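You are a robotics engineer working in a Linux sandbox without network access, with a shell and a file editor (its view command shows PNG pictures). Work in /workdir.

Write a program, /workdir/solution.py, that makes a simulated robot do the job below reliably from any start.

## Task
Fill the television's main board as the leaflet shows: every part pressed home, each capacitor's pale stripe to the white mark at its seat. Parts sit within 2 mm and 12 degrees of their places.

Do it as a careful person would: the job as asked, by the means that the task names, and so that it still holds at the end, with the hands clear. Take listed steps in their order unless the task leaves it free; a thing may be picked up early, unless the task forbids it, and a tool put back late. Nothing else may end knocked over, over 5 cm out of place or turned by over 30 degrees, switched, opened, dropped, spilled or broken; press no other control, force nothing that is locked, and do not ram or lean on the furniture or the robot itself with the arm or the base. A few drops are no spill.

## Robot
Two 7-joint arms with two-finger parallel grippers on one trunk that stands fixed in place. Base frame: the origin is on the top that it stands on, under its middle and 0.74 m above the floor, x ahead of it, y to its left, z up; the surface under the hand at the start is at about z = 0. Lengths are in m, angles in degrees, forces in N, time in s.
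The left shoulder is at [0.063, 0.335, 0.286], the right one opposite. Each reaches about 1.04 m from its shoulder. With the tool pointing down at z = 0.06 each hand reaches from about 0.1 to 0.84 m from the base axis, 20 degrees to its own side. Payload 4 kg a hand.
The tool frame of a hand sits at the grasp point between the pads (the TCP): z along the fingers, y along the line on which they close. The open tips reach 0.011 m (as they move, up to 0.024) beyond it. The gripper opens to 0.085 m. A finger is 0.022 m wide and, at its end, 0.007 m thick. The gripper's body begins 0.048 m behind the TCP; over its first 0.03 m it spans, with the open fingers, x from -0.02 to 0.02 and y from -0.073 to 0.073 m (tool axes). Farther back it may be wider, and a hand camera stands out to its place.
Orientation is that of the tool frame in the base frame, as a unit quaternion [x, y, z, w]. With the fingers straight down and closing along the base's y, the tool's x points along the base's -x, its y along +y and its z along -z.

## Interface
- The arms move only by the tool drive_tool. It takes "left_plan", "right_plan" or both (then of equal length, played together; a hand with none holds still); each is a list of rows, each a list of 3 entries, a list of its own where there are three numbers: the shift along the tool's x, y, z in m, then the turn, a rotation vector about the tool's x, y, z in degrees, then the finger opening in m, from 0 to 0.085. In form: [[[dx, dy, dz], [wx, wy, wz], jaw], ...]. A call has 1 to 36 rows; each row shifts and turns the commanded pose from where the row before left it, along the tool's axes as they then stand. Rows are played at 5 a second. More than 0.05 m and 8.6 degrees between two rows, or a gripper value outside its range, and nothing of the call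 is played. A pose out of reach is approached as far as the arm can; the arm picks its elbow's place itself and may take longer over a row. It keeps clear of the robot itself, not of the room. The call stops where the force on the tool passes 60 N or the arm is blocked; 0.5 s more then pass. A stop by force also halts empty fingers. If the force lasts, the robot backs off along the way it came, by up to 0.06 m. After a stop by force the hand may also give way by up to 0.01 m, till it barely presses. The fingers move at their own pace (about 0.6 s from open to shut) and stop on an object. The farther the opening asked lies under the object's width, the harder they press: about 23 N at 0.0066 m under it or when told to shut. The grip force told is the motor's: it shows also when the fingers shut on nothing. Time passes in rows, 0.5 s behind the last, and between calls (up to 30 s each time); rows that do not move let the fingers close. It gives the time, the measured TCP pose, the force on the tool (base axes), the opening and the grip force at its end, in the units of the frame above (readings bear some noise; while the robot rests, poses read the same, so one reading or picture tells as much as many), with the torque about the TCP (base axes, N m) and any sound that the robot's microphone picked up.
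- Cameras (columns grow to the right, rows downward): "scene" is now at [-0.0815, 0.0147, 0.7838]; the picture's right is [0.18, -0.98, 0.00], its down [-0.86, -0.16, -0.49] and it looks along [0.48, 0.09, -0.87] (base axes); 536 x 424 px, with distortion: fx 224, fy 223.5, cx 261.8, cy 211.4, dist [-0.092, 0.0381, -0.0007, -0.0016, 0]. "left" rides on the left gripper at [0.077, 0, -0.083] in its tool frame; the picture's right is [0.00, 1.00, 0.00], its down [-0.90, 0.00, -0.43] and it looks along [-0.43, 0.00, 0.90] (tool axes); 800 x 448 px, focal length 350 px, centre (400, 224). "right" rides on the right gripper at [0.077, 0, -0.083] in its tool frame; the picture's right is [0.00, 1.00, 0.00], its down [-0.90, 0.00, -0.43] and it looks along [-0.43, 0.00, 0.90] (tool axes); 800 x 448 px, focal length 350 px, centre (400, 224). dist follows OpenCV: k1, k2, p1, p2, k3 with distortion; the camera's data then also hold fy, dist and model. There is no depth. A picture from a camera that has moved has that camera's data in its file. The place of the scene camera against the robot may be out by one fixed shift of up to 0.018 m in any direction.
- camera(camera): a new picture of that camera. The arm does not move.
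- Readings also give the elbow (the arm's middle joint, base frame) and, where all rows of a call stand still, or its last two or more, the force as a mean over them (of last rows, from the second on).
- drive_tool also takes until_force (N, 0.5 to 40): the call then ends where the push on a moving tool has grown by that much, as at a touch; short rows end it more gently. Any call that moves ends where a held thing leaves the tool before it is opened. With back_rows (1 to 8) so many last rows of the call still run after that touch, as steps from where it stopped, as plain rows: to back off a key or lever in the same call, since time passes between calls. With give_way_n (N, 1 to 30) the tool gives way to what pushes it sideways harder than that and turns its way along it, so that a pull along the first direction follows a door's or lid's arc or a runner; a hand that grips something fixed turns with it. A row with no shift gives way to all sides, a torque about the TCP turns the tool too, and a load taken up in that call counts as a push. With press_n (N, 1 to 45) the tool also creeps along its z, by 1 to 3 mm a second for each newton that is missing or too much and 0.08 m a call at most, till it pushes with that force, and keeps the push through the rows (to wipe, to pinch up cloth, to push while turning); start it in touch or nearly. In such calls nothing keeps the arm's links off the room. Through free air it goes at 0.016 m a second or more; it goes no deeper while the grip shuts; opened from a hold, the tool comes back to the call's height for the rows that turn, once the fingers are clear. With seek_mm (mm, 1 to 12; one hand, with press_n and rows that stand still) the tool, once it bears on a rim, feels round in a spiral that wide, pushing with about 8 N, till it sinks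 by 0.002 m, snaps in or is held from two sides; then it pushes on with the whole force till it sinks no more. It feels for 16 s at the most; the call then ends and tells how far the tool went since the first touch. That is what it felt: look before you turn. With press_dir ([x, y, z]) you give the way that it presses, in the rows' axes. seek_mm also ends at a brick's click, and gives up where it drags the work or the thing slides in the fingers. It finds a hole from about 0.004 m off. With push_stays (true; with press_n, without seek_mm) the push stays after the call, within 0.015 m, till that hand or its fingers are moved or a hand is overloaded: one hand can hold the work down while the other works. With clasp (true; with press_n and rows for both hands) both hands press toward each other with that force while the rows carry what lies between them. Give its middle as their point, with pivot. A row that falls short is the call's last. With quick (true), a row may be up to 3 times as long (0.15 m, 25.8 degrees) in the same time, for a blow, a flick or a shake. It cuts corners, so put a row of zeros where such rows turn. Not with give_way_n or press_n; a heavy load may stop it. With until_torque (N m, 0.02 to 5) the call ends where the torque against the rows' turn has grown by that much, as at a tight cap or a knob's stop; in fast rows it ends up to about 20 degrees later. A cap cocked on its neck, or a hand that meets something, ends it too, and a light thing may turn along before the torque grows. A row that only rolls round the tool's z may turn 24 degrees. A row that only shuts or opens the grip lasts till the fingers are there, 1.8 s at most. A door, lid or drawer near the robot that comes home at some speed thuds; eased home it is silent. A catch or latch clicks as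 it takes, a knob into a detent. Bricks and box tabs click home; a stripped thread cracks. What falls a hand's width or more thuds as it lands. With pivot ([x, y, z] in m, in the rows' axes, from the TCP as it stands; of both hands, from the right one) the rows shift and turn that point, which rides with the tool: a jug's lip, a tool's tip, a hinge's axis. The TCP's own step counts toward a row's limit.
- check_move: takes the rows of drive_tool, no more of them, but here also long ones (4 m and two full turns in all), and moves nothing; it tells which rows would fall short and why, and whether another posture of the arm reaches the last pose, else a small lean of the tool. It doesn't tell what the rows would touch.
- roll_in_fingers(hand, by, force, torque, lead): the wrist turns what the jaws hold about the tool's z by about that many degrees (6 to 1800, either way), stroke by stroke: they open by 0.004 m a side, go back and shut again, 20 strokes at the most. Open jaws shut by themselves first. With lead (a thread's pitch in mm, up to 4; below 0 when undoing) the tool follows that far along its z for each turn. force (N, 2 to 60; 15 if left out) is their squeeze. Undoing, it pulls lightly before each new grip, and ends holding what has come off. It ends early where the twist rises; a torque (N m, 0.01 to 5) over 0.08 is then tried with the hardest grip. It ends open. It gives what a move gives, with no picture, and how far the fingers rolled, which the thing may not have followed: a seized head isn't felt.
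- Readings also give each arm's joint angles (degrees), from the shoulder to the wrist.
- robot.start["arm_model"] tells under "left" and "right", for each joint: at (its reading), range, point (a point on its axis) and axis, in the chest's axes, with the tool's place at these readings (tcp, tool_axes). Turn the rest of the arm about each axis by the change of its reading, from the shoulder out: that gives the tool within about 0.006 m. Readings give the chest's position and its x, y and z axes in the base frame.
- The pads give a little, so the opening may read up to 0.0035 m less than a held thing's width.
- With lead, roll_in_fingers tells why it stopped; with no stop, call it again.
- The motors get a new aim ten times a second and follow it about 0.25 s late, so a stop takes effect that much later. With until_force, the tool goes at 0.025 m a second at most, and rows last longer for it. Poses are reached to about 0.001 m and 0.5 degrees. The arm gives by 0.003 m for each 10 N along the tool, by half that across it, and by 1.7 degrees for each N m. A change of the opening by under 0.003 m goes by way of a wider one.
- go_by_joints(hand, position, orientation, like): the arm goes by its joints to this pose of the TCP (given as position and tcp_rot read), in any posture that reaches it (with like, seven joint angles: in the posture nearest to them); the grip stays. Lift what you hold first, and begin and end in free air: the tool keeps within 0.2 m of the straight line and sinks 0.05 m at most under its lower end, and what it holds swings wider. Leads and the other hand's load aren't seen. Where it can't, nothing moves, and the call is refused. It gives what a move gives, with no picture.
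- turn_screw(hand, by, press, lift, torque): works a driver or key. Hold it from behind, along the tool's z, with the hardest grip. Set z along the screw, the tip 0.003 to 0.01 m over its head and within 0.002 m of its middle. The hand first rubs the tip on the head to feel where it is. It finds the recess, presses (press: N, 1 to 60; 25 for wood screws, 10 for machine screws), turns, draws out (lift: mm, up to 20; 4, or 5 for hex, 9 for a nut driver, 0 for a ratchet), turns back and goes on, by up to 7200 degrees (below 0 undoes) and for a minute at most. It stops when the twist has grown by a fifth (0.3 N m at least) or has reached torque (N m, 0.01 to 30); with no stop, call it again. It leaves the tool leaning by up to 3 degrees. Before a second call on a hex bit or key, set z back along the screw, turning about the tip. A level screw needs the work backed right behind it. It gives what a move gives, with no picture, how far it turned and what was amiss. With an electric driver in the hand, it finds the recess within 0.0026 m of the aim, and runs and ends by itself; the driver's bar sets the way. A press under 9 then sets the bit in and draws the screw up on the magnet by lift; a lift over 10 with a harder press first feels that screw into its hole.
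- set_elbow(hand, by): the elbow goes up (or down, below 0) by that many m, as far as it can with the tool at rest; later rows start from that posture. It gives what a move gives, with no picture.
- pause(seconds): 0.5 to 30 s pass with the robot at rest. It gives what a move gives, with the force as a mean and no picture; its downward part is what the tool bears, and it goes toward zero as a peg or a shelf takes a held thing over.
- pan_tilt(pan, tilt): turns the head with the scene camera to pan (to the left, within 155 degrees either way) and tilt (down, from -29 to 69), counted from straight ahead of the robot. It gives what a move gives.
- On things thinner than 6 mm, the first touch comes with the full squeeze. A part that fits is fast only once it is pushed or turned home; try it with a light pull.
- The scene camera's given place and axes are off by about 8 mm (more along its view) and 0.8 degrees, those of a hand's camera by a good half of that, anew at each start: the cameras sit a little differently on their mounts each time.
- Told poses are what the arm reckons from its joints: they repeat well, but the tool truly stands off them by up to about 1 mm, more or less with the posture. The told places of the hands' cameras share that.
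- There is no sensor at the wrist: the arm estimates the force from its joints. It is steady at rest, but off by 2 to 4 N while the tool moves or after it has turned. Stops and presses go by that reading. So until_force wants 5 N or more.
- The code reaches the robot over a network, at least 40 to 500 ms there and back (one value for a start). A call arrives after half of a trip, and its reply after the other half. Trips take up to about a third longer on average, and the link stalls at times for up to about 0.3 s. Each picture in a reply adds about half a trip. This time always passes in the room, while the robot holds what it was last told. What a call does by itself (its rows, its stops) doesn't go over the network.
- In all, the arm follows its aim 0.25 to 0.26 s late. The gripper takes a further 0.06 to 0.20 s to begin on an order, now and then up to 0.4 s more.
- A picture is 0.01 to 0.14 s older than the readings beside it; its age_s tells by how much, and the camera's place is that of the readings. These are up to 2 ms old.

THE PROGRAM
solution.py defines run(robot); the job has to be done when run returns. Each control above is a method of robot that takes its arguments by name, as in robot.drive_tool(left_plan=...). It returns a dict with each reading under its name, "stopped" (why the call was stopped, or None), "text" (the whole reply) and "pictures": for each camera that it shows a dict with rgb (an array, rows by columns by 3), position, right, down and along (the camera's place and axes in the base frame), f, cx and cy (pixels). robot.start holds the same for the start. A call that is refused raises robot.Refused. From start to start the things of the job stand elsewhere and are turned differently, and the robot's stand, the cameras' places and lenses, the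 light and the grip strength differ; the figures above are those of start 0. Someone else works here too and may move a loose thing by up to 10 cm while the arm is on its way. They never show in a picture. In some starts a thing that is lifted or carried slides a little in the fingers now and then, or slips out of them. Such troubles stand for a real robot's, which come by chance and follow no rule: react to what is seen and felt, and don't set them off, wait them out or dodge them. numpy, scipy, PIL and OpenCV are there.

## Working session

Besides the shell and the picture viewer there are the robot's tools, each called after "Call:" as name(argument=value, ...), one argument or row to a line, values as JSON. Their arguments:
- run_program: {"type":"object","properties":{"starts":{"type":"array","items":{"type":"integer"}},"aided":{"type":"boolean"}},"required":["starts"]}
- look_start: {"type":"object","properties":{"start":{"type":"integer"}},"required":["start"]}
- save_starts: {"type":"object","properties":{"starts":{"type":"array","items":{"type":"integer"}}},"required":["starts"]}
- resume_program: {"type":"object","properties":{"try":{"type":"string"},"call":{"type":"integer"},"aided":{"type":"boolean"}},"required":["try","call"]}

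Start 0 reads:
t: 0.0
left_position: [0.4485, 0.4367, 0.2574]
left_tcp_rot: [0.001, 1.0, 0.0, -0.001]
left_contact_force: [0.0, 0.0, 0.0]
left_moment: [0.0, 0.0, 0.0]
left_width: 0.0853
left_grip_force: 0.1
left_joint angles: [29.4, 23.6, 63.6, 98.9, -22.2, 71.5, -140.4]
left_elbow: [0.216, 0.2521, 0.6691]
right_position: [0.3757, -0.0211, 0.3195]
right_tcp_rot: [0.0, 1.0, 0.0, 0.0]
right_contact_force: [0.0, 0.0, 0.0]
right_moment: [0.0, 0.0, 0.0]
right_width: 0.0853
right_grip_force: 0.1
right_joint angles: [41.7, 18.5, -3.6, 81.9, 1.2, 79.7, 134.7]
right_elbow: [0.1632, -0.2461, 0.6851]
chest position: [-0.0, -0.0002, 0.2858]
chest axes: [[1.0, 0.0, 0.0], [0.0, 1.0, 0.0], [0.0, 0.0, 1.0]]
head pan, tilt: [10.6, 60.6]
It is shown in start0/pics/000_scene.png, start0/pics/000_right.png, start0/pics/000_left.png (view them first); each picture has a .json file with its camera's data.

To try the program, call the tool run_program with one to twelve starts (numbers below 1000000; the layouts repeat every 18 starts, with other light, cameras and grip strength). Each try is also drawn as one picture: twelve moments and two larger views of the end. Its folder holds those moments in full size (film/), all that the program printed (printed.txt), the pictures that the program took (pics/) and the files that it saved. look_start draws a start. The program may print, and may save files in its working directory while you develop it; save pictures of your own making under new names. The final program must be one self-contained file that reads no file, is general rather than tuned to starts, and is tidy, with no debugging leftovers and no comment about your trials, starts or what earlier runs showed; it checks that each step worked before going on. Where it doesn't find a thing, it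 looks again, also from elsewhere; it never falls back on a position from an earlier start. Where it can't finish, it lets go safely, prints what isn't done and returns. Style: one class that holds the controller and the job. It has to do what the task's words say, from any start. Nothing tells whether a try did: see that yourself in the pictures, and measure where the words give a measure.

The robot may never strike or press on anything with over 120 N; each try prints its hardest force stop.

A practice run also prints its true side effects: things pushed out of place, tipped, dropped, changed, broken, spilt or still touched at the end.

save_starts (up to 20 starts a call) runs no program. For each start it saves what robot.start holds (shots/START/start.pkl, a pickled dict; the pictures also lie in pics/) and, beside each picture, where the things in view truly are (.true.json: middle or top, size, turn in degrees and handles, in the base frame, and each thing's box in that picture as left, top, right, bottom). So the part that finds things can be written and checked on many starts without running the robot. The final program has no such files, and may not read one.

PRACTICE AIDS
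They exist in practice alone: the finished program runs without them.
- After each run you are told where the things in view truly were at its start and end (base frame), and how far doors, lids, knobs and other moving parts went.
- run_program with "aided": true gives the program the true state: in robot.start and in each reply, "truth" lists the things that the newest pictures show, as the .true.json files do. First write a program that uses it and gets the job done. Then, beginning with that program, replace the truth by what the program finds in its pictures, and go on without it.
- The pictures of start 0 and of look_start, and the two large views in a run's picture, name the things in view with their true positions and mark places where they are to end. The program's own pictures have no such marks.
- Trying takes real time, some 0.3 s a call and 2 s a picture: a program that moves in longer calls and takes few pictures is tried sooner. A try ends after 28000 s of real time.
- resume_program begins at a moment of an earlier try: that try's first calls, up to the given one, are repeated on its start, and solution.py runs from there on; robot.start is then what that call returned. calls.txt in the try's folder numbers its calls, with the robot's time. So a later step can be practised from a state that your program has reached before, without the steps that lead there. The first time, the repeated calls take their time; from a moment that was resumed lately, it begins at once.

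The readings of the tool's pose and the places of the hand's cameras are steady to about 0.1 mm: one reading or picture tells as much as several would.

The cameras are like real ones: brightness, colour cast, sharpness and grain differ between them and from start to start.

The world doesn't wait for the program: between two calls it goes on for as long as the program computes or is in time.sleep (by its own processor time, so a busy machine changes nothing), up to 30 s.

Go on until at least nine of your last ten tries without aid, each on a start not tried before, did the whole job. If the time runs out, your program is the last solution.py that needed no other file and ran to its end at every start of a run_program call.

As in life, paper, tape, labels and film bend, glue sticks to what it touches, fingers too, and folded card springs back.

```bash
cd /workdir; ls -laR . | head -50; for f in start0/pics/*.json; do echo $f; cat $f; echo; done; nproc; free -g; python3 -V
```

```text
.:
total 16
drwxr-xr-x  4 agent agent 4096 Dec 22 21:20 .
drwxr-xr-x 22 root  root  4096 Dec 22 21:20 ..
drwxr-xr-x  2 agent agent 4096 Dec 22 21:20 pics
drwxr-xr-x  3 agent agent 4096 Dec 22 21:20 start0

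./pics:
total 8
drwxr-xr-x 2 agent agent 4096 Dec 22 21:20 .
drwxr-xr-x 4 agent agent 4096 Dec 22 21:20 ..

./start0:
total 12
drwxr-xr-x 3 agent agent 4096 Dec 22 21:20 .
drwxr-xr-x 4 agent agent 4096 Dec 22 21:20 ..
drwxr-xr-x 2 agent agent 4096 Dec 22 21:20 pics

./start0/pics:
total 1384
drwxr-xr-x 2 agent agent   4096 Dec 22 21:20 .
drwxr-xr-x 3 agent agent   4096 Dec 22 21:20 ..
-rw-r--r-- 1 agent agent    194 Jan  1  1970 000_left.json
-rw-r--r-- 1 agent agent 470989 Jan  1  1970 000_left.png
-rw-r--r-- 1 agent agent    197 Jan  1  1970 000_right.json
-rw-r--r-- 1 agent agent 589208 Jan  1  1970 000_right.png
-rw-r--r-- 1 agent agent    278 Jan  1  1970 000_scene.json
-rw-r--r-- 1 agent agent 335284 Jan  1  1970 000_scene.png
start0/pics/000_left.json
{"position": [0.371, 0.4375, 0.3399], "right": [0.0032, 1.0, 0.001], "down": [0.9036, -0.0033, 0.4284], "along": [0.4284, -0.0005, -0.9036], "f": 350.4, "cx": 400.0, "cy": 224.0, "age_s": 0.028}
start0/pics/000_right.json
{"position": [0.2988, -0.0213, 0.4018], "right": [0.0008, 1.0, 0.0003], "down": [0.9027, -0.0009, 0.4303], "along": [0.4303, -0.0001, -0.9027], "f": 350.4, "cx": 400.0, "cy": 224.0, "age_s": 0.034}
start0/pics/000_scene.json
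{"position": [-0.0815, 0.0147, 0.7838], "right": [0.1831, -0.9831, 0.0], "down": [-0.8568, -0.1596, -0.4902], "along": [0.4819, 0.0898, -0.8716], "f": 224.0, "cx": 261.8, "cy": 211.4, "fy": 223.5, "dist": [-0.092, 0.0381, -0.0007, -0.0016, 0], "model": "radial", "age_s": 0.045}
2
               total        used        free      shared  buff/cache   available
Mem:               3           0           3           0           0           3
Swap:              0           0           0
Python 3.13.15
```

View /workdir/start0/pics/000_scene.png

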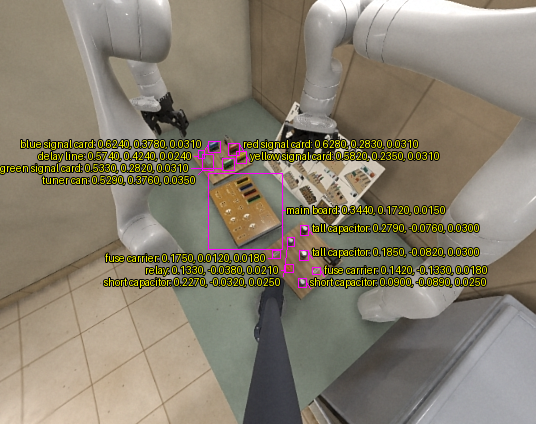

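View /workdir/start0/pics/000_right.png

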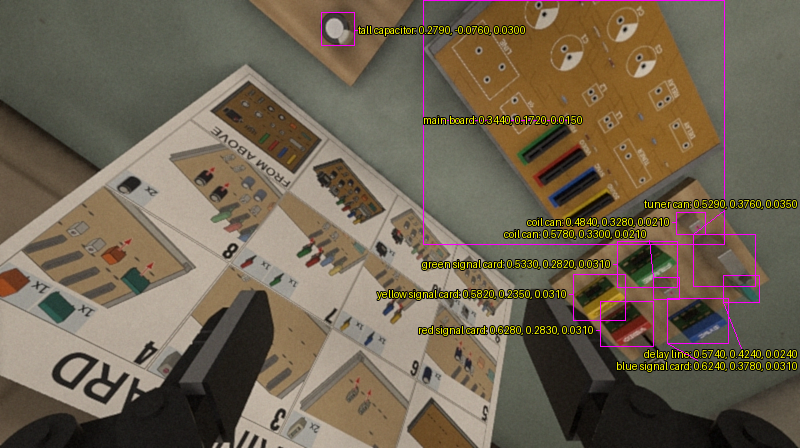

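View /workdir/start0/pics/000_left.png

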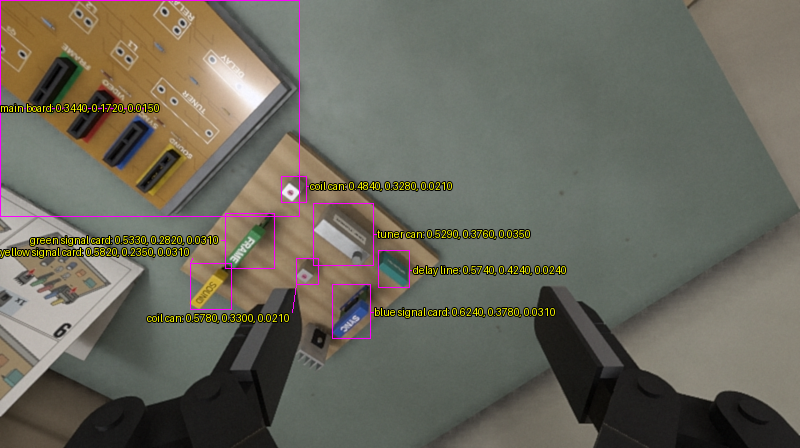

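Call:
save_starts(
  starts=[0,1,2,3,4,5,6,7,8,9,10,11,12,13,14,15,16,17],
)

```text
shots/0: start.pkl, pics/000_scene.true.json, pics/000_right.true.json, pics/000_left.true.json
shots/1: start.pkl, pics/000_scene.true.json, pics/000_right.true.json, pics/000_left.true.json
shots/2: start.pkl, pics/000_scene.true.json, pics/000_right.true.json, pics/000_left.true.json
shots/3: start.pkl, pics/000_scene.true.json, pics/000_right.true.json, pics/000_left.true.json
shots/4: start.pkl, pics/000_scene.true.json, pics/000_right.true.json, pics/000_left.true.json
shots/5: start.pkl, pics/000_scene.true.json, pics/000_right.true.json, pics/000_left.true.json
shots/6: start.pkl, pics/000_scene.true.json, pics/000_right.true.json, pics/000_left.true.json
shots/7: start.pkl, pics/000_scene.true.json, pics/000_right.true.json, pics/000_left.true.json
shots/8: start.pkl, pics/000_scene.true.json, pics/000_right.true.json, pics/000_left.true.json
shots/9: start.pkl, pics/000_scene.true.json, pics/000_right.true.json, pics/000_left.true.json
shots/10: start.pkl, pics/000_scene.true.json, pics/000_right.true.json, pics/000_left.true.json
shots/11: start.pkl, pics/000_scene.true.json, pics/000_right.true.json, pics/000_left.true.json
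shots/12: start.pkl, pics/000_scene.true.json, pics/000_right.true.json, pics/000_left.true.json
shots/13: start.pkl, pics/000_scene.true.json, pics/000_right.true.json, pics/000_left.true.json
shots/14: start.pkl, pics/000_scene.true.json, pics/000_right.true.json, pics/000_left.true.json
shots/15: start.pkl, pics/000_scene.true.json, pics/000_right.true.json, pics/000_left.true.json
shots/16: start.pkl, pics/000_scene.true.json, pics/000_right.true.json, pics/000_left.true.json
shots/17: start.pkl, pics/000_scene.true.json, pics/000_right.true.json, pics/000_left.true.json
```

```bash
cd /workdir; ls -la shots/0 shots/0/pics; cat shots/0/pics/000_scene.true.json; echo; cat shots/0/pics/000_left.true.json; python3 -c "
import pickle
d=pickle.load(open('shots/0/start.pkl','rb'))
for k,v in d.items():
    if k!='pictures': print(k,repr(v))
    else:
        for c,p in v.items(): print(c,{a:(b if a!='rgb' else b.shape) for a,b in p.items()})
"; pip list 2>/dev/null
```

```text
shots/0:
total 2784
drwxr-xr-x  3 agent agent    4096 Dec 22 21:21 .
drwxr-xr-x 20 agent agent    4096 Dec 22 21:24 ..
drwxr-xr-x  2 agent agent    4096 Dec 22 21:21 pics
-rw-r--r--  1 agent agent 2837005 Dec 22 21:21 start.pkl

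shots/0/pics:
total 1408
drwxr-xr-x 2 agent agent   4096 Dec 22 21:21 .
drwxr-xr-x 3 agent agent   4096 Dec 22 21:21 ..
-rw-r--r-- 1 agent agent    194 Jan  1  1970 000_left.json
-rw-r--r-- 1 agent agent 482721 Jan  1  1970 000_left.png
-rw-r--r-- 1 agent agent   2593 Jan  1  1970 000_left.true.json
-rw-r--r-- 1 agent agent    197 Jan  1  1970 000_right.json
-rw-r--r-- 1 agent agent 597905 Jan  1  1970 000_right.png
-rw-r--r-- 1 agent agent   2651 Jan  1  1970 000_right.true.json
-rw-r--r-- 1 agent agent    278 Jan  1  1970 000_scene.json
-rw-r--r-- 1 agent agent 327168 Jan  1  1970 000_scene.png
-rw-r--r-- 1 agent agent   2771 Jan  1  1970 000_scene.true.json
{"time_s": 0.0, "things": [{"name": "main board", "centre": [0.344, 0.172, 0.015], "size": [0.294, 0.192, 0.03], "yaw": -140.0, "tilt": 0, "foot_top_z": [0.0, 0.03], "box": [208, 173, 282, 249]}, {"name": "fuse carrier", "centre": [0.175, 0.012, 0.018], "size": [0.011, 0.027, 0.023], "yaw": -130.0, "tilt": 0, "foot_top_z": [0.007, 0.03], "box": [272, 250, 280, 258]}, {"name": "fuse carrier", "centre": [0.142, -0.133, 0.018], "size": [0.011, 0.027, 0.023], "yaw": -130.0, "tilt": 0, "foot_top_z": [0.007, 0.03], "box": [312, 267, 320, 274]}, {"name": "coil can", "centre": [0.484, 0.328, 0.021], "size": [0.014, 0.014, 0.028], "yaw": -133.0, "tilt": 0, "foot_top_z": [0.007, 0.035]}, {"name": "coil can", "centre": [0.578, 0.33, 0.021], "size": [0.014, 0.014, 0.028], "yaw": -133.0, "tilt": 0, "foot_top_z": [0.007, 0.035]}, {"name": "relay", "centre": [0.133, -0.038, 0.021], "size": [0.021, 0.016, 0.028], "yaw": -130.0, "tilt": 0, "foot_top_z": [0.007, 0.035], "box": [285, 264, 293, 272]}, {"name": "delay line", "centre": [0.574, 0.424, 0.024], "size": [0.037, 0.009, 0.034], "yaw": -133.0, "tilt": 0, "foot_top_z": [0.007,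 0.041], "box": [198, 150, 204, 158]}, {"name": "short capacitor", "centre": [0.227, -0.032, 0.025], "size": [0.022, 0.022, 0.036], "yaw": -130.0, "tilt": 0, "foot_top_z": [0.007, 0.043], "box": [287, 237, 294, 246]}, {"name": "short capacitor", "centre": [0.09, -0.089, 0.025], "size": [0.022, 0.022, 0.036], "yaw": -130.0, "tilt": 0, "foot_top_z": [0.007, 0.043], "box": [298, 278, 306, 287]}, {"name": "yellow signal card", "centre": [0.582, 0.235, 0.031], "size": [0.012, 0.048, 0.052], "yaw": -133.0, "tilt": 0, "foot_top_z": [0.005, 0.057], "box": [236, 151, 246, 163]}, {"name": "blue signal card", "centre": [0.624, 0.378, 0.031], "size": [0.012, 0.048, 0.052], "yaw": -133.0, "tilt": 0, "foot_top_z": [0.005, 0.057], "box": [208, 141, 220, 152]}, {"name": "red signal card", "centre": [0.628, 0.283, 0.031], "size": [0.012, 0.048, 0.052], "yaw": -133.0, "tilt": 0, "foot_top_z": [0.005, 0.057], "box": [228, 143, 239, 155]}, {"name": "green signal card", "centre": [0.533, 0.282, 0.031], "size": [0.012, 0.048, 0.052], "yaw": -133.0, "tilt": 0, "foot_top_z": [0.005, 0.057], "box": [222, 158, 234, 170]}, {"name": "tall capacitor", "centre": [0.185, -0.082, 0.03], "size": [0.025, 0.025, 0.046], "yaw": -130.0, "tilt": 0, "foot_top_z": [0.007, 0.053], "box": [299, 250, 308, 260]}, {"name": "tall capacitor", "centre": [0.279, -0.076, 0.03], "size": [0.025, 0.025, 0.046], "yaw": -130.0, "tilt": 0, "foot_top_z": [0.007, 0.053], "box": [300, 225, 308, 235]}, {"name": "tuner can", "centre": [0.529, 0.376, 0.035], "size": [0.058, 0.016, 0.057], "yaw": -133.0, "tilt": 0, "foot_top_z": [0.007, 0.064], "box": [202, 154, 213, 170]}]}
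{"time_s": 0.0, "things": [{"name": "main board", "centre": [0.344, 0.172, 0.015], "size": [0.294, 0.192, 0.03], "yaw": -140.0, "tilt": 0, "foot_top_z": [0.0, 0.03], "box": [0, 0, 299, 216]}, {"name": "fuse carrier", "centre": [0.175, 0.012, 0.018], "size": [0.011, 0.027, 0.023], "yaw": -130.0, "tilt": 0, "foot_top_z": [0.007, 0.03]}, {"name": "fuse carrier", "centre": [0.142, -0.133, 0.018], "size": [0.011, 0.027, 0.023], "yaw": -130.0, "tilt": 0, "foot_top_z": [0.007, 0.03]}, {"name": "coil can", "centre": [0.484, 0.328, 0.021], "size": [0.014, 0.014, 0.028], "yaw": -133.0, "tilt": 0, "foot_top_z": [0.007, 0.035], "box": [281, 176, 306, 202]}, {"name": "coil can", "centre": [0.578, 0.33, 0.021], "size": [0.014, 0.014, 0.028], "yaw": -133.0, "tilt": 0, "foot_top_z": [0.007, 0.035], "box": [296, 258, 318, 284]}, {"name": "relay", "centre": [0.133, -0.038, 0.021], "size": [0.021, 0.016, 0.028], "yaw": -130.0, "tilt": 0, "foot_top_z": [0.007, 0.035]}, {"name": "delay line", "centre": [0.574, 0.424, 0.024], "size": [0.037, 0.009, 0.034], "yaw": -133.0, "tilt": 0, "foot_top_z": [0.007, 0.041], "box": [378, 250, 409, 287]}, {"name": "short capacitor", "centre": [0.227, -0.032, 0.025], "size": [0.022, 0.022, 0.036], "yaw": -130.0, "tilt": 0, "foot_top_z": [0.007, 0.043]}, {"name": "short capacitor", "centre": [0.09, -0.089, 0.025], "size": [0.022, 0.022, 0.036], "yaw": -130.0, "tilt": 0, "foot_top_z": [0.007, 0.043]}, {"name": "yellow signal card", "centre": [0.582, 0.235, 0.031], "size": [0.012, 0.048, 0.052], "yaw": -133.0, "tilt": 0, "foot_top_z": [0.005, 0.057], "box": [190, 263, 231, 309]}, {"name": "blue signal card", "centre": [0.624, 0.378, 0.031], "size": [0.012, 0.048, 0.052], "yaw": -133.0, "tilt": 0, "foot_top_z": [0.005, 0.057], "box": [332, 284, 370, 338]}, {"name":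 "red signal card", "centre": [0.628, 0.283, 0.031], "size": [0.012, 0.048, 0.052], "yaw": -133.0, "tilt": 0, "foot_top_z": [0.005, 0.057]}, {"name": "green signal card", "centre": [0.533, 0.282, 0.031], "size": [0.012, 0.048, 0.052], "yaw": -133.0, "tilt": 0, "foot_top_z": [0.005, 0.057], "box": [225, 213, 274, 268]}, {"name": "tall capacitor", "centre": [0.185, -0.082, 0.03], "size": [0.025, 0.025, 0.046], "yaw": -130.0, "tilt": 0, "foot_top_z": [0.007, 0.053]}, {"name": "tall capacitor", "centre": [0.279, -0.076, 0.03], "size": [0.025, 0.025, 0.046], "yaw": -130.0, "tilt": 0, "foot_top_z": [0.007, 0.053]}, {"name": "tuner can", "centre": [0.529, 0.376, 0.035], "size": [0.058, 0.016, 0.057], "yaw": -133.0, "tilt": 0, "foot_top_z": [0.007, 0.064], "box": [313, 203, 373, 265]}]}stopped None
text 't: 0.0\nleft_position: [0.4485, 0.4367, 0.2574]\nleft_tcp_rot: [0.001, 1.0, 0.0, -0.001]\nleft_contact_force: [0.0, 0.0, 0.0]\nleft_moment: [0.0, 0.0, 0.0]\nleft_width: 0.0853\nleft_grip_force: 0.1\nleft_joint angles: [29.4, 23.6, 63.6, 98.9, -22.2, 71.5, -140.4]\nleft_elbow: [0.216, 0.2521, 0.6691]\nright_position: [0.3757, -0.0211, 0.3195]\nright_tcp_rot: [0.0, 1.0, 0.0, 0.0]\nright_contact_force: [0.0, 0.0, 0.0]\nright_moment: [0.0, 0.0, 0.0]\nright_width: 0.0853\nright_grip_force: 0.1\nright_joint angles: [41.7, 18.5, -3.6, 81.9, 1.2, 79.7, 134.7]\nright_elbow: [0.1632, -0.2461, 0.6851]\nchest position: [-0.0, -0.0002, 0.2858]\nchest axes: [[1.0, 0.0, 0.0], [0.0, 1.0, 0.0], [0.0, 0.0, 1.0]]\nhead pan, tilt: [10.6, 60.6]'
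t 0.0
left_position [0.4485, 0.4367, 0.2574]
left_tcp_rot [0.001, 1.0, 0.0, -0.001]
left_contact_force [0.0, 0.0, 0.0]
left_moment [0.0, 0.0, 0.0]
left_width 0.0853
left_grip_force 0.1
left_joint angles [29.4, 23.6, 63.6, 98.9, -22.2, 71.5, -140.4]
left_elbow [0.216, 0.2521, 0.6691]
right_position [0.3757, -0.0211, 0.3195]
right_tcp_rot [0.0, 1.0, 0.0, 0.0]
right_contact_force [0.0, 0.0, 0.0]
right_moment [0.0, 0.0, 0.0]
right_width 0.0853
right_grip_force 0.1
right_joint angles [41.7, 18.5, -3.6, 81.9, 1.2, 79.7, 134.7]
right_elbow [0.1632, -0.2461, 0.6851]
chest position [-0.0, -0.0002, 0.2858]
chest axes [[1.0, 0.0, 0.0], [0.0, 1.0, 0.0], [0.0, 0.0, 1.0]]
head pan, tilt [10.6, 60.6]
scene {'position': array([-0.0815,  0.0147,  0.7838]), 'right': array([ 0.1831, -0.9831,  0.    ]), 'down': array([-0.8568, -0.1596, -0.4902]), 'along': array([ 0.4819,  0.0898, -0.8716]), 'f': 224.0, 'cx': 261.8, 'cy': 211.4, 'fy': 223.5, 'dist': array([-0.092 ,  0.0381, -0.0007, -0.0016,  0.    ]), 'model': 'radial', 'age_s': 0.045, 'rgb': (424, 536, 3)}
right {'position': array([ 0.2988, -0.0213,  0.4018]), 'right': array([8.e-04, 1.e+00, 3.e-04]), 'down': array([ 9.027e-01, -9.000e-04,  4.303e-01]), 'along': array([ 4.303e-01, -1.000e-04, -9.027e-01]), 'f': 350.4, 'cx': 400.0, 'cy': 224.0, 'age_s': 0.034, 'rgb': (448, 800, 3)}
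left {'position': array([0.371 , 0.4375, 0.3399]), 'right': array([0.0032, 1.    , 0.001 ]), 'down': array([ 0.9036, -0.0033,  0.4284]), 'along': array([ 4.284e-01, -5.000e-04, -9.036e-01]), 'f': 350.4, 'cx': 400.0, 'cy': 224.0, 'age_s': 0.028, 'rgb': (448, 800, 3)}
arm_model {'left': {'at': [29.41, 23.6, 63.6, 98.91, -22.15, 71.54, -140.38], 'range': [[-175.0, 175.0], [-126.0, 126.0], [-175.0, 175.0], [2.0, 145.0], [-175.0, 175.0], [-117.0, 117.0], [-175.0, 175.0]], 'point': [[0.06, 0.33, -0.1283], [0.0626, 0.3347, 0.0], [0.1391, 0.2989, 0.1928], [0.2157, 0.2525, 0.3833], [0.3712, 0.3733, 0.3148], [0.4488, 0.4371, 0.2811], [0.4486, 0.4369, 0.1137]], 'axis': [[0.0, 0.0, -1.0], [0.491, 0.8711, 0.0], [0.3487, -0.1966, 0.9164], [-0.4967, 0.7904, 0.3586], [0.7312, 0.6036, -0.3178], [-0.6363, 0.7714, 0.0011], [-0.0017, 0.0001, -1.0]], 'slides': [False, False, False, False, False, False, False], 'tcp': [0.4484, 0.437, -0.0284], 'tool_axes': [[-1.0, 0.0017, 0.0017], [0.0017, 1.0, 0.0001], [-0.0017, 0.0001, -1.0]]}, 'right': {'at': [41.69, 18.47, -3.61, 81.87, 1.2, 79.7, 134.69], 'range': [[-175.0, 175.0], [-126.0, 126.0], [-175.0, 175.0], [2.0, 145.0], [-175.0, 175.0], [-117.0, 117.0], [-175.0, 175.0]], 'point': [[0.06, -0.33, -0.1283], [0.0636, -0.334, 0.0], [0.1176, -0.2945, 0.1996], [0.1628, -0.2456, 0.3993], [0.3025, -0.0953, 0.3621], [0.3757, -0.0211, 0.3431], [0.3756, -0.021, 0.1757]], 'axis': [[0.0, 0.0, 1.0], [-0.6651, 0.7468, 0.0], [-0.2366, -0.2107, -0.9485], [-0.7084, 0.7055, 0.02], [-0.6918, -0.6996, 0.1789], [-0.7112, 0.703, -0.0006], [-0.0004, 0.0005, 1.0]], 'slides': [False, False, False, False, False, False, False], 'tcp': [0.3757, -0.0211, 0.0336], 'tool_axes': [[-1.0, -0.0004, -0.0004], [-0.0004, 1.0, -0.0005], [0.0004, -0.0005, -1.0]]}}
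```

```bash
cd /workdir; python3 -c "
import json,pickle,numpy as np
import cv2,scipy; print(cv2.__version__, scipy.__version__, np.__version__)
for s in range(18):
    t=json.load(open(f'shots/{s}/pics/000_scene.true.json'))
    d=pickle.load(open(f'shots/{s}/start.pkl','rb'))
    print('==',s,d['left_position'],d['right_position'],d['head pan, tilt'],d['chest position'],d['left_joint angles'],d['right_joint angles'])
    for x in t['things']: print('   ',x['name'],x['centre'],x['size'],x['yaw'],x['foot_top_z'],[k for k in x if k not in ('name','centre','size','yaw','tilt','foot_top_z','box')])
" | head -150
```

```text
4.12.0 1.16.1 2.3.5
== 0 [0.4485, 0.4367, 0.2574] [0.3757, -0.0211, 0.3195] [10.6, 60.6] [-0.0, -0.0002, 0.2858] [29.4, 23.6, 63.6, 98.9, -22.2, 71.5, -140.4] [41.7, 18.5, -3.6, 81.9, 1.2, 79.7, 134.7]
    main board [0.344, 0.172, 0.015] [0.294, 0.192, 0.03] -140.0 [0.0, 0.03] []
    fuse carrier [0.175, 0.012, 0.018] [0.011, 0.027, 0.023] -130.0 [0.007, 0.03] []
    fuse carrier [0.142, -0.133, 0.018] [0.011, 0.027, 0.023] -130.0 [0.007, 0.03] []
    coil can [0.484, 0.328, 0.021] [0.014, 0.014, 0.028] -133.0 [0.007, 0.035] []
    coil can [0.578, 0.33, 0.021] [0.014, 0.014, 0.028] -133.0 [0.007, 0.035] []
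    relay [0.133, -0.038, 0.021] [0.021, 0.016, 0.028] -130.0 [0.007, 0.035] []
    delay line [0.574, 0.424, 0.024] [0.037, 0.009, 0.034] -133.0 [0.007, 0.041] []
    short capacitor [0.227, -0.032, 0.025] [0.022, 0.022, 0.036] -130.0 [0.007, 0.043] []
    short capacitor [0.09, -0.089, 0.025] [0.022, 0.022, 0.036] -130.0 [0.007, 0.043] []
    yellow signal card [0.582, 0.235, 0.031] [0.012, 0.048, 0.052] -133.0 [0.005, 0.057] []
    blue signal card [0.624, 0.378, 0.031] [0.012, 0.048, 0.052] -133.0 [0.005, 0.057] []
    red signal card [0.628, 0.283, 0.031] [0.012, 0.048, 0.052] -133.0 [0.005, 0.057] []
    green signal card [0.533, 0.282, 0.031] [0.012, 0.048, 0.052] -133.0 [0.005, 0.057] []
    tall capacitor [0.185, -0.082, 0.03] [0.025, 0.025, 0.046] -130.0 [0.007, 0.053] []
    tall capacitor [0.279, -0.076, 0.03] [0.025, 0.025, 0.046] -130.0 [0.007, 0.053] []
    tuner can [0.529, 0.376, 0.035] [0.058, 0.016, 0.057] -133.0 [0.007, 0.064] []
== 1 [0.4402, 0.446, 0.3414] [0.3759, 0.0151, 0.2797] [0.0, 62.0] [-0.0001, -0.0001, 0.2858] [24.9, 15.8, 56.3, 88.0, -13.2, 83.3, -148.1] [47.2, 23.1, -0.2, 82.4, 0.1, 74.5, 132.6]
    main board [0.34, 0.157, 0.015] [0.294, 0.192, 0.03] -132.0 [0.0, 0.03] []
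    fuse carrier [0.181, 0.008, 0.018] [0.011, 0.027, 0.023] -133.0 [0.007, 0.03] []
    fuse carrier [0.142, -0.135, 0.018] [0.011, 0.027, 0.023] -133.0 [0.007, 0.03] []
    coil can [0.474, 0.337, 0.021] [0.014, 0.014, 0.028] -135.0 [0.007, 0.035] []
    coil can [0.569, 0.336, 0.021] [0.014, 0.014, 0.028] -135.0 [0.007, 0.035] []
    relay [0.137, -0.04, 0.021] [0.021, 0.016, 0.028] -133.0 [0.007, 0.035] []
    delay line [0.568, 0.431, 0.024] [0.037, 0.009, 0.034] -135.0 [0.007, 0.041] []
    short capacitor [0.231, -0.038, 0.025] [0.022, 0.022, 0.036] -133.0 [0.007, 0.043] []
    short capacitor [0.092, -0.089, 0.025] [0.022, 0.022, 0.036] -133.0 [0.007, 0.043] []
    yellow signal card [0.571, 0.241, 0.031] [0.012, 0.048, 0.052] -135.0 [0.005, 0.057] []
    blue signal card [0.616, 0.383, 0.031] [0.012, 0.048, 0.052] -135.0 [0.005, 0.057] []
    red signal card [0.617, 0.288, 0.031] [0.012, 0.048, 0.052] -135.0 [0.005, 0.057] []
    green signal card [0.523, 0.289, 0.031] [0.012, 0.048, 0.052] -135.0 [0.005, 0.057] []
    tall capacitor [0.187, -0.086, 0.03] [0.025, 0.025, 0.046] -133.0 [0.007, 0.053] []
    tall capacitor [0.281, -0.084, 0.03] [0.025, 0.025, 0.046] -133.0 [0.007, 0.053] []
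    tuner can [0.521, 0.384, 0.035] [0.058, 0.016, 0.057] -135.0 [0.007, 0.064] []
== 2 [0.4172, 0.4682, 0.3249] [0.3761, 0.0071, 0.3498] [-8.3, 66.0] [0.0001, -0.0001, 0.2858] [21.2, 13.3, 54.0, 93.0, -10.9, 79.2, -145.8] [48.3, 20.6, 2.5, 73.1, -0.9, 86.3, 134.1]
    main board [0.292, 0.087, 0.015] [0.294, 0.192, 0.03] -137.0 [0.0, 0.03] []
    fuse carrier [0.112, -0.037, 0.018] [0.011, 0.027, 0.023] -137.0 [0.007, 0.03] []
    fuse carrier [0.063, -0.177, 0.018] [0.011, 0.027, 0.023] -137.0 [0.007, 0.03] []
    coil can [0.404, 0.267, 0.021] [0.014, 0.014, 0.028] -135.0 [0.007, 0.035] []
    coil can [0.499, 0.265, 0.021] [0.014, 0.014, 0.028] -135.0 [0.007, 0.035] []
    relay [0.064, -0.083, 0.021] [0.021, 0.016, 0.028] -137.0 [0.007, 0.035] []
    delay line [0.497, 0.36, 0.024] [0.037, 0.009, 0.034] -135.0 [0.007, 0.041] []
    short capacitor [0.159, -0.087, 0.025] [0.022, 0.022, 0.036] -137.0 [0.007, 0.043] []
    short capacitor [0.016, -0.128, 0.025] [0.022, 0.022, 0.036] -137.0 [0.007, 0.043] []
    yellow signal card [0.5, 0.17, 0.031] [0.012, 0.048, 0.052] -135.0 [0.005, 0.057] []
    blue signal card [0.545, 0.312, 0.031] [0.012, 0.048, 0.052] -135.0 [0.005, 0.057] []
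    red signal card [0.547, 0.217, 0.031] [0.012, 0.048, 0.052] -135.0 [0.005, 0.057] []
    green signal card [0.452, 0.218, 0.031] [0.012, 0.048, 0.052] -135.0 [0.005, 0.057] []
    tall capacitor [0.111, -0.132, 0.03] [0.025, 0.025, 0.046] -137.0 [0.007, 0.053] []
    tall capacitor [0.205, -0.136, 0.03] [0.025, 0.025, 0.046] -137.0 [0.007, 0.053] []
    tuner can [0.45, 0.313, 0.035] [0.058, 0.016, 0.057] -135.0 [0.007, 0.064] []
== 3 [0.4378, 0.4807, 0.2661] [0.3745, -0.0296, 0.2753] [10.3, 63.4] [0.0001, -0.0001, 0.2858] [17.2, 20.4, 53.6, 97.1, -17.2, 71.3, -139.7] [37.6, 19.4, -8.2, 89.1, 2.8, 71.9, 133.9]
    main board [0.309, 0.122, 0.015] [0.294, 0.192, 0.03] -143.0 [0.0, 0.03] []
    fuse carrier [0.129, -0.008, 0.018] [0.011, 0.027, 0.023] -135.0 [0.007, 0.03] []
    fuse carrier [0.084, -0.149, 0.018] [0.011, 0.027, 0.023] -135.0 [0.007, 0.03] []
    coil can [0.451, 0.286, 0.021] [0.014, 0.014, 0.028] -135.0 [0.007, 0.035] []
    coil can [0.546, 0.285, 0.021] [0.014, 0.014, 0.028] -135.0 [0.007, 0.035] []
    relay [0.083, -0.054, 0.021] [0.021, 0.016, 0.028] -135.0 [0.007, 0.035] []
    delay line [0.544, 0.38, 0.024] [0.037, 0.009, 0.034] -135.0 [0.007, 0.041] []
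    short capacitor [0.177, -0.056, 0.025] [0.022, 0.022, 0.036] -135.0 [0.007, 0.043] []
    short capacitor [0.036, -0.101, 0.025] [0.022, 0.022, 0.036] -135.0 [0.007, 0.043] []
    yellow signal card [0.548, 0.19, 0.031] [0.012, 0.048, 0.052] -135.0 [0.005, 0.057] []
    blue signal card [0.592, 0.332, 0.031] [0.012, 0.048, 0.052] -135.0 [0.005, 0.057] []
    red signal card [0.594, 0.237, 0.031] [0.012, 0.048, 0.052] -135.0 [0.005, 0.057] []
    green signal card [0.5, 0.238, 0.031] [0.012, 0.048, 0.052] -135.0 [0.005, 0.057] []
    tall capacitor [0.131, -0.103, 0.03] [0.025, 0.025, 0.046] -135.0 [0.007, 0.053] []
    tall capacitor [0.226, -0.104, 0.03] [0.025, 0.025, 0.046] -135.0 [0.007, 0.053] []
    tuner can [0.498, 0.333, 0.035] [0.058, 0.016, 0.057] -135.0 [0.007, 0.064] []
== 4 [0.4307, 0.4622, 0.2666] [0.3754, -0.0288, 0.3066] [6.9, 61.3] [-0.0002, 0.0001, 0.2858] [22.7, 19.1, 57.0, 99.5, -16.9, 70.6, -141.4] [40.1, 18.1, -4.7, 84.9, 1.5, 77.0, 135.0]
    main board [0.409, 0.111, 0.015] [0.294, 0.192, 0.03] -138.0 [0.0, 0.03] []
    fuse carrier [0.157, 0.014, 0.018] [0.011, 0.027, 0.023] -127.0 [0.007, 0.03] []
    fuse carrier [0.131, -0.133, 0.018] [0.011, 0.027, 0.023] -127.0 [0.007, 0.03] []
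    coil can [0.474, 0.337, 0.021] [0.014, 0.014, 0.028] -135.0 [0.007, 0.035] []
    coil can [0.569, 0.336, 0.021] [0.014, 0.014, 0.028] -135.0 [0.007, 0.035] []
    relay [0.117, -0.039, 0.021] [0.021, 0.016, 0.028] -127.0 [0.007, 0.035] []
    delay line [0.568, 0.431, 0.024] [0.037, 0.009, 0.034] -135.0 [0.007, 0.041] []
    short capacitor [0.211, -0.028, 0.025] [0.022, 0.022, 0.036] -127.0 [0.007, 0.043] []
    short capacitor [0.077, -0.091, 0.025] [0.022, 0.022, 0.036] -127.0 [0.007, 0.043] []
    yellow signal card [0.571, 0.241, 0.031] [0.012, 0.048, 0.052] -135.0 [0.005, 0.057] []
    blue signal card [0.616, 0.383, 0.031] [0.012, 0.048, 0.052] -135.0 [0.005, 0.057] []
    red signal card [0.617, 0.288, 0.031] [0.012, 0.048, 0.052] -135.0 [0.005, 0.057] []
    green signal card [0.523, 0.289, 0.031] [0.012, 0.048, 0.052] -135.0 [0.005, 0.057] []
    tall capacitor [0.171, -0.08, 0.03] [0.025, 0.025, 0.046] -127.0 [0.007, 0.053] []
    tall capacitor [0.265, -0.069, 0.03] [0.025, 0.025, 0.046] -127.0 [0.007, 0.053] []
    tuner can [0.521, 0.384, 0.035] [0.058, 0.016, 0.057] -135.0 [0.007, 0.064] []
== 5 [0.4793, 0.41, 0.2864] [0.3757, -0.0089, 0.2539] [3.6, 61.8] [0.0001, 0.0001, 0.2858] [34.4, 28.1, 70.1, 91.1, -26.8, 79.7, -141.6] [43.5, 22.0, -2.5, 89.0, 1.0, 69.0, 133.8]
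    main board [0.391, 0.116, 0.015] [0.294, 0.192, 0.03] -133.0 [0.0, 0.03] []
    fuse carrier [0.181, 0.025, 0.018] [0.011, 0.027, 0.023] -135.0 [0.007, 0.03] []
    fuse carrier [0.135, -0.116, 0.018] [0.011, 0.027, 0.023] -135.0 [0.007, 0.03] []
    coil can [0.474, 0.337, 0.021] [0.014, 0.014, 0.028] -135.0 [0.007, 0.035] []
    coil can [0.569, 0.336, 0.021] [0.014, 0.014, 0.028] -135.0 [0.007, 0.035] []
    relay [0.134, -0.021, 0.021] [0.021, 0.016, 0.028] -135.0 [0.007, 0.035] []
    delay line [0.568, 0.431, 0.024] [0.037, 0.009, 0.034] -135.0 [0.007, 0.041] []
    short capacitor [0.229, -0.023, 0.025] [0.022, 0.022, 0.036] -135.0 [0.007, 0.043] []
    short capacitor [0.087, -0.067, 0.025] [0.022, 0.022, 0.036] -135.0 [0.007, 0.043] []
    yellow signal card [0.571, 0.241, 0.031] [0.012, 0.048, 0.052] -135.0 [0.005, 0.057] []
    blue signal card [0.616, 0.383, 0.031] [0.012, 0.048, 0.052] -135.0 [0.005, 0.057] []
    red signal card [0.617, 0.288, 0.031] [0.012, 0.048, 0.052] -135.0 [0.005, 0.057] []
    green signal card [0.523, 0.289, 0.031] [0.012, 0.048, 0.052] -135.0 [0.005, 0.057] []
    tall capacitor [0.182, -0.069, 0.03] [0.025, 0.025, 0.046] -135.0 [0.007, 0.053] []
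    tall capacitor [0.276, -0.072, 0.03] [0.025, 0.025, 0.046] -135.0 [0.007, 0.053] []
    tuner can [0.521, 0.384, 0.035] [0.058, 0.016, 0.057] -135.0 [0.007, 0.064] []
== 6 [0.4205, 0.4651, 0.3062] [0.3757, -0.0173, 0.3011] [2.2, 64.5] [-0.0001, -0.0, 0.2858] [26.5, 16.4, 61.9, 95.6, -14.8, 77.0, -142.2] [41.0, 19.4, -5.1, 83.9, 1.7, 76.7, 133.8]
    main board [0.317, 0.119, 0.015] [0.294, 0.192, 0.03] -139.0 [0.0, 0.03] []
    fuse carrier [0.131, -0.008, 0.018] [0.011, 0.027, 0.023] -136.0 [0.007, 0.03] []
    fuse carrier [0.085, -0.149, 0.018] [0.011, 0.027, 0.023] -136.0 [0.007, 0.03] []
    coil can [0.439, 0.302, 0.021] [0.014, 0.014, 0.028] -135.0 [0.007, 0.035] []
    coil can [0.534, 0.301, 0.021] [0.014, 0.014, 0.028] -135.0 [0.007, 0.035] []
    relay [0.084, -0.054, 0.021] [0.021, 0.016, 0.028] -136.0 [0.007, 0.035] []
    delay line [0.532, 0.395, 0.024] [0.037, 0.009, 0.034] -135.0 [0.007, 0.041] []
    short capacitor [0.179, -0.057, 0.025] [0.022, 0.022, 0.036] -136.0 [0.007, 0.043] []
    short capacitor [0.037, -0.101, 0.025] [0.022, 0.022, 0.036] -136.0 [0.007, 0.043] []
    yellow signal card [0.535, 0.206, 0.031] [0.012, 0.048, 0.052] -135.0 [0.005, 0.057] []
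    blue signal card [0.581, 0.347, 0.031] [0.012, 0.048, 0.052] -135.0 [0.005, 0.057] []
    red signal card [0.582, 0.252, 0.031] [0.012, 0.048, 0.052] -135.0 [0.005, 0.057] []
    green signal card [0.487, 0.254, 0.031] [0.012, 0.048, 0.052] -135.0 [0.005, 0.057] []
    tall capacitor [0.132, -0.103, 0.03] [0.025, 0.025, 0.046] -136.0 [0.007, 0.053] []
    tall capacitor [0.227, -0.105, 0.03] [0.025, 0.025, 0.046] -136.0 [0.007, 0.053] []
    tuner can [0.486, 0.349, 0.035] [0.058, 0.016, 0.057] -135.0 [0.007, 0.064] []
== 7 [0.4783, 0.4593, 0.345] [0.3757, -0.023, 0.3399] [3.9, 61.8] [-0.0001, -0.0001, 0.2857] [9.1, 19.1, 38.5, 79.8, -11.8, 85.2, -151.2] [44.1, 17.7, 0.1, 79.0, 0.0, 83.2, 135.9]
    main board [0.364, 0.133, 0.015] [0.294, 0.192, 0.03] -126.0 [0.0, 0.03] []
    fuse carrier [0.165, 0.028, 0.018] [0.011, 0.027, 0.023] -135.0 [0.007, 0.03] []
    fuse carrier [0.119, -0.114, 0.018] [0.011, 0.027, 0.023] -135.0 [0.007, 0.03] []
    coil can [0.474, 0.337, 0.021] [0.014, 0.014, 0.028] -135.0 [0.007, 0.035] []
    coil can [0.569, 0.336, 0.021] [0.014, 0.014, 0.028] -135.0 [0.007, 0.035] []
    relay [0.118, -0.019, 0.021] [0.021, 0.016, 0.028] -135.0 [0.007, 0.035] []
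    delay line [0.568, 0.431, 0.024] [0.037, 0.009, 0.034] -135.0 [0.007, 0.041] []
    short capacitor [0.213, -0.021, 0.025] [0.022, 0.022, 0.036] -135.0 [0.007, 0.043] []
    short capacitor [0.071, -0.066, 0.025] [0.022, 0.022, 0.036] -135.0 [0.007, 0.043] []
    yellow signal card [0.571, 0.241, 0.031] [0.012, 0.048, 0.052] -135.0 [0.005, 0.057] []
    blue signal card [0.616, 0.383, 0.031] [0.012, 0.048, 0.052] -135.0 [0.005, 0.057] []
    red signal card [0.617, 0.288, 0.031] [0.012, 0.048, 0.052] -135.0 [0.005, 0.057] []
    green signal card [0.523, 0.289, 0.031] [0.012, 0.048, 0.052] -135.0 [0.005, 0.057] []
    tall capacitor [0.166, -0.067, 0.03] [0.025, 0.025, 0.046] -135.0 [0.007, 0.053] []
    tall capacitor [0.261, -0.069, 0.03] [0.025, 0.025, 0.046] -135.0 [0.007, 0.053] []
    tuner can [0.521, 0.384, 0.035] [0.058, 0.016, 0.057] -135.0 [0.007, 0.064] []
== 8 [0.4379, 0.4486, 0.3279] [0.3753, -0.0214, 0.3003] [11.7, 66.7] [0.0, -0.0, 0.2858] [13.3, 13.4, 39.7, 90.0, -8.6, 79.8, -152.9] [41.5, 19.0, -3.9, 84.7, 1.3, 76.4, 134.6]
    main board [0.346, 0.058, 0.015] [0.294, 0.192, 0.03] -135.0 [0.0, 0.03] []
    fuse carrier [0.129, -0.008, 0.018] [0.011, 0.027, 0.023] -135.0 [0.007, 0.03] []
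    fuse carrier [0.084, -0.149, 0.018] [0.011, 0.027, 0.023] -135.0 [0.007, 0.03] []
    coil can [0.448, 0.301, 0.021] [0.014, 0.014, 0.028] -137.0 [0.007, 0.035] []
    coil can [0.542, 0.296, 0.021] [0.014, 0.014, 0.028] -137.0 [0.007, 0.035] []
    relay [0.083, -0.054, 0.021] [0.021, 0.016, 0.028] -135.0 [0.007, 0.035] []
    delay line [0.544, 0.391, 0.024] [0.037, 0.009, 0.034] -137.0 [0.007, 0.041] []
    short capacitor [0.177, -0.056, 0.025] [0.022, 0.022, 0.036] -135.0 [0.007, 0.043] []
    short capacitor [0.036, -0.101, 0.025] [0.022, 0.022, 0.036] -135.0 [0.007, 0.043] []
    yellow signal card [0.541, 0.202, 0.031] [0.012, 0.048, 0.052] -137.0 [0.005, 0.057] []
    blue signal card [0.591, 0.341, 0.031] [0.012, 0.048, 0.052] -137.0 [0.005, 0.057] []
    red signal card [0.589, 0.247, 0.031] [0.012, 0.048, 0.052] -137.0 [0.005, 0.057] []Traceback (most recent call last):
  File "<string>", line 8, in <module>
    for x in t['things']: print('   ',x['name'],x['centre'],x['size'],x['yaw'],x['foot_top_z'],[k for k in x if k not in ('name','centre','size','yaw','tilt','foot_top_z','box')])
                          ~~~~~^^^^^^^^^^^^^^^^^^^^^^^^^^^^^^^^^^^^^^^^^^^^^^^^^^^^^^^^^^^^^^^^^^^^^^^^^^^^^^^^^^^^^^^^^^^^^^^^^^^^^^^^^^^^^^^^^^^^^^^^^^^^^^^^^^^^^^^^^^^^^^^^^^^^
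BrokenPipeError: [Errno 32] Broken pipe
```

```bash
cd /workdir; mkdir -p tmp; python3 -c "
import cv2,numpy as np
for k in range(2):
    ims=[cv2.imread(f'shots/{s}/pics/000_scene.png') for s in range(9*k,9*k+9)]
    m=np.vstack([np.hstack(ims[i*3:i*3+3]) for i in range(3)])
    cv2.imwrite(f'tmp/scenes{k}.png',m)
"
```

```text
(no output)
```

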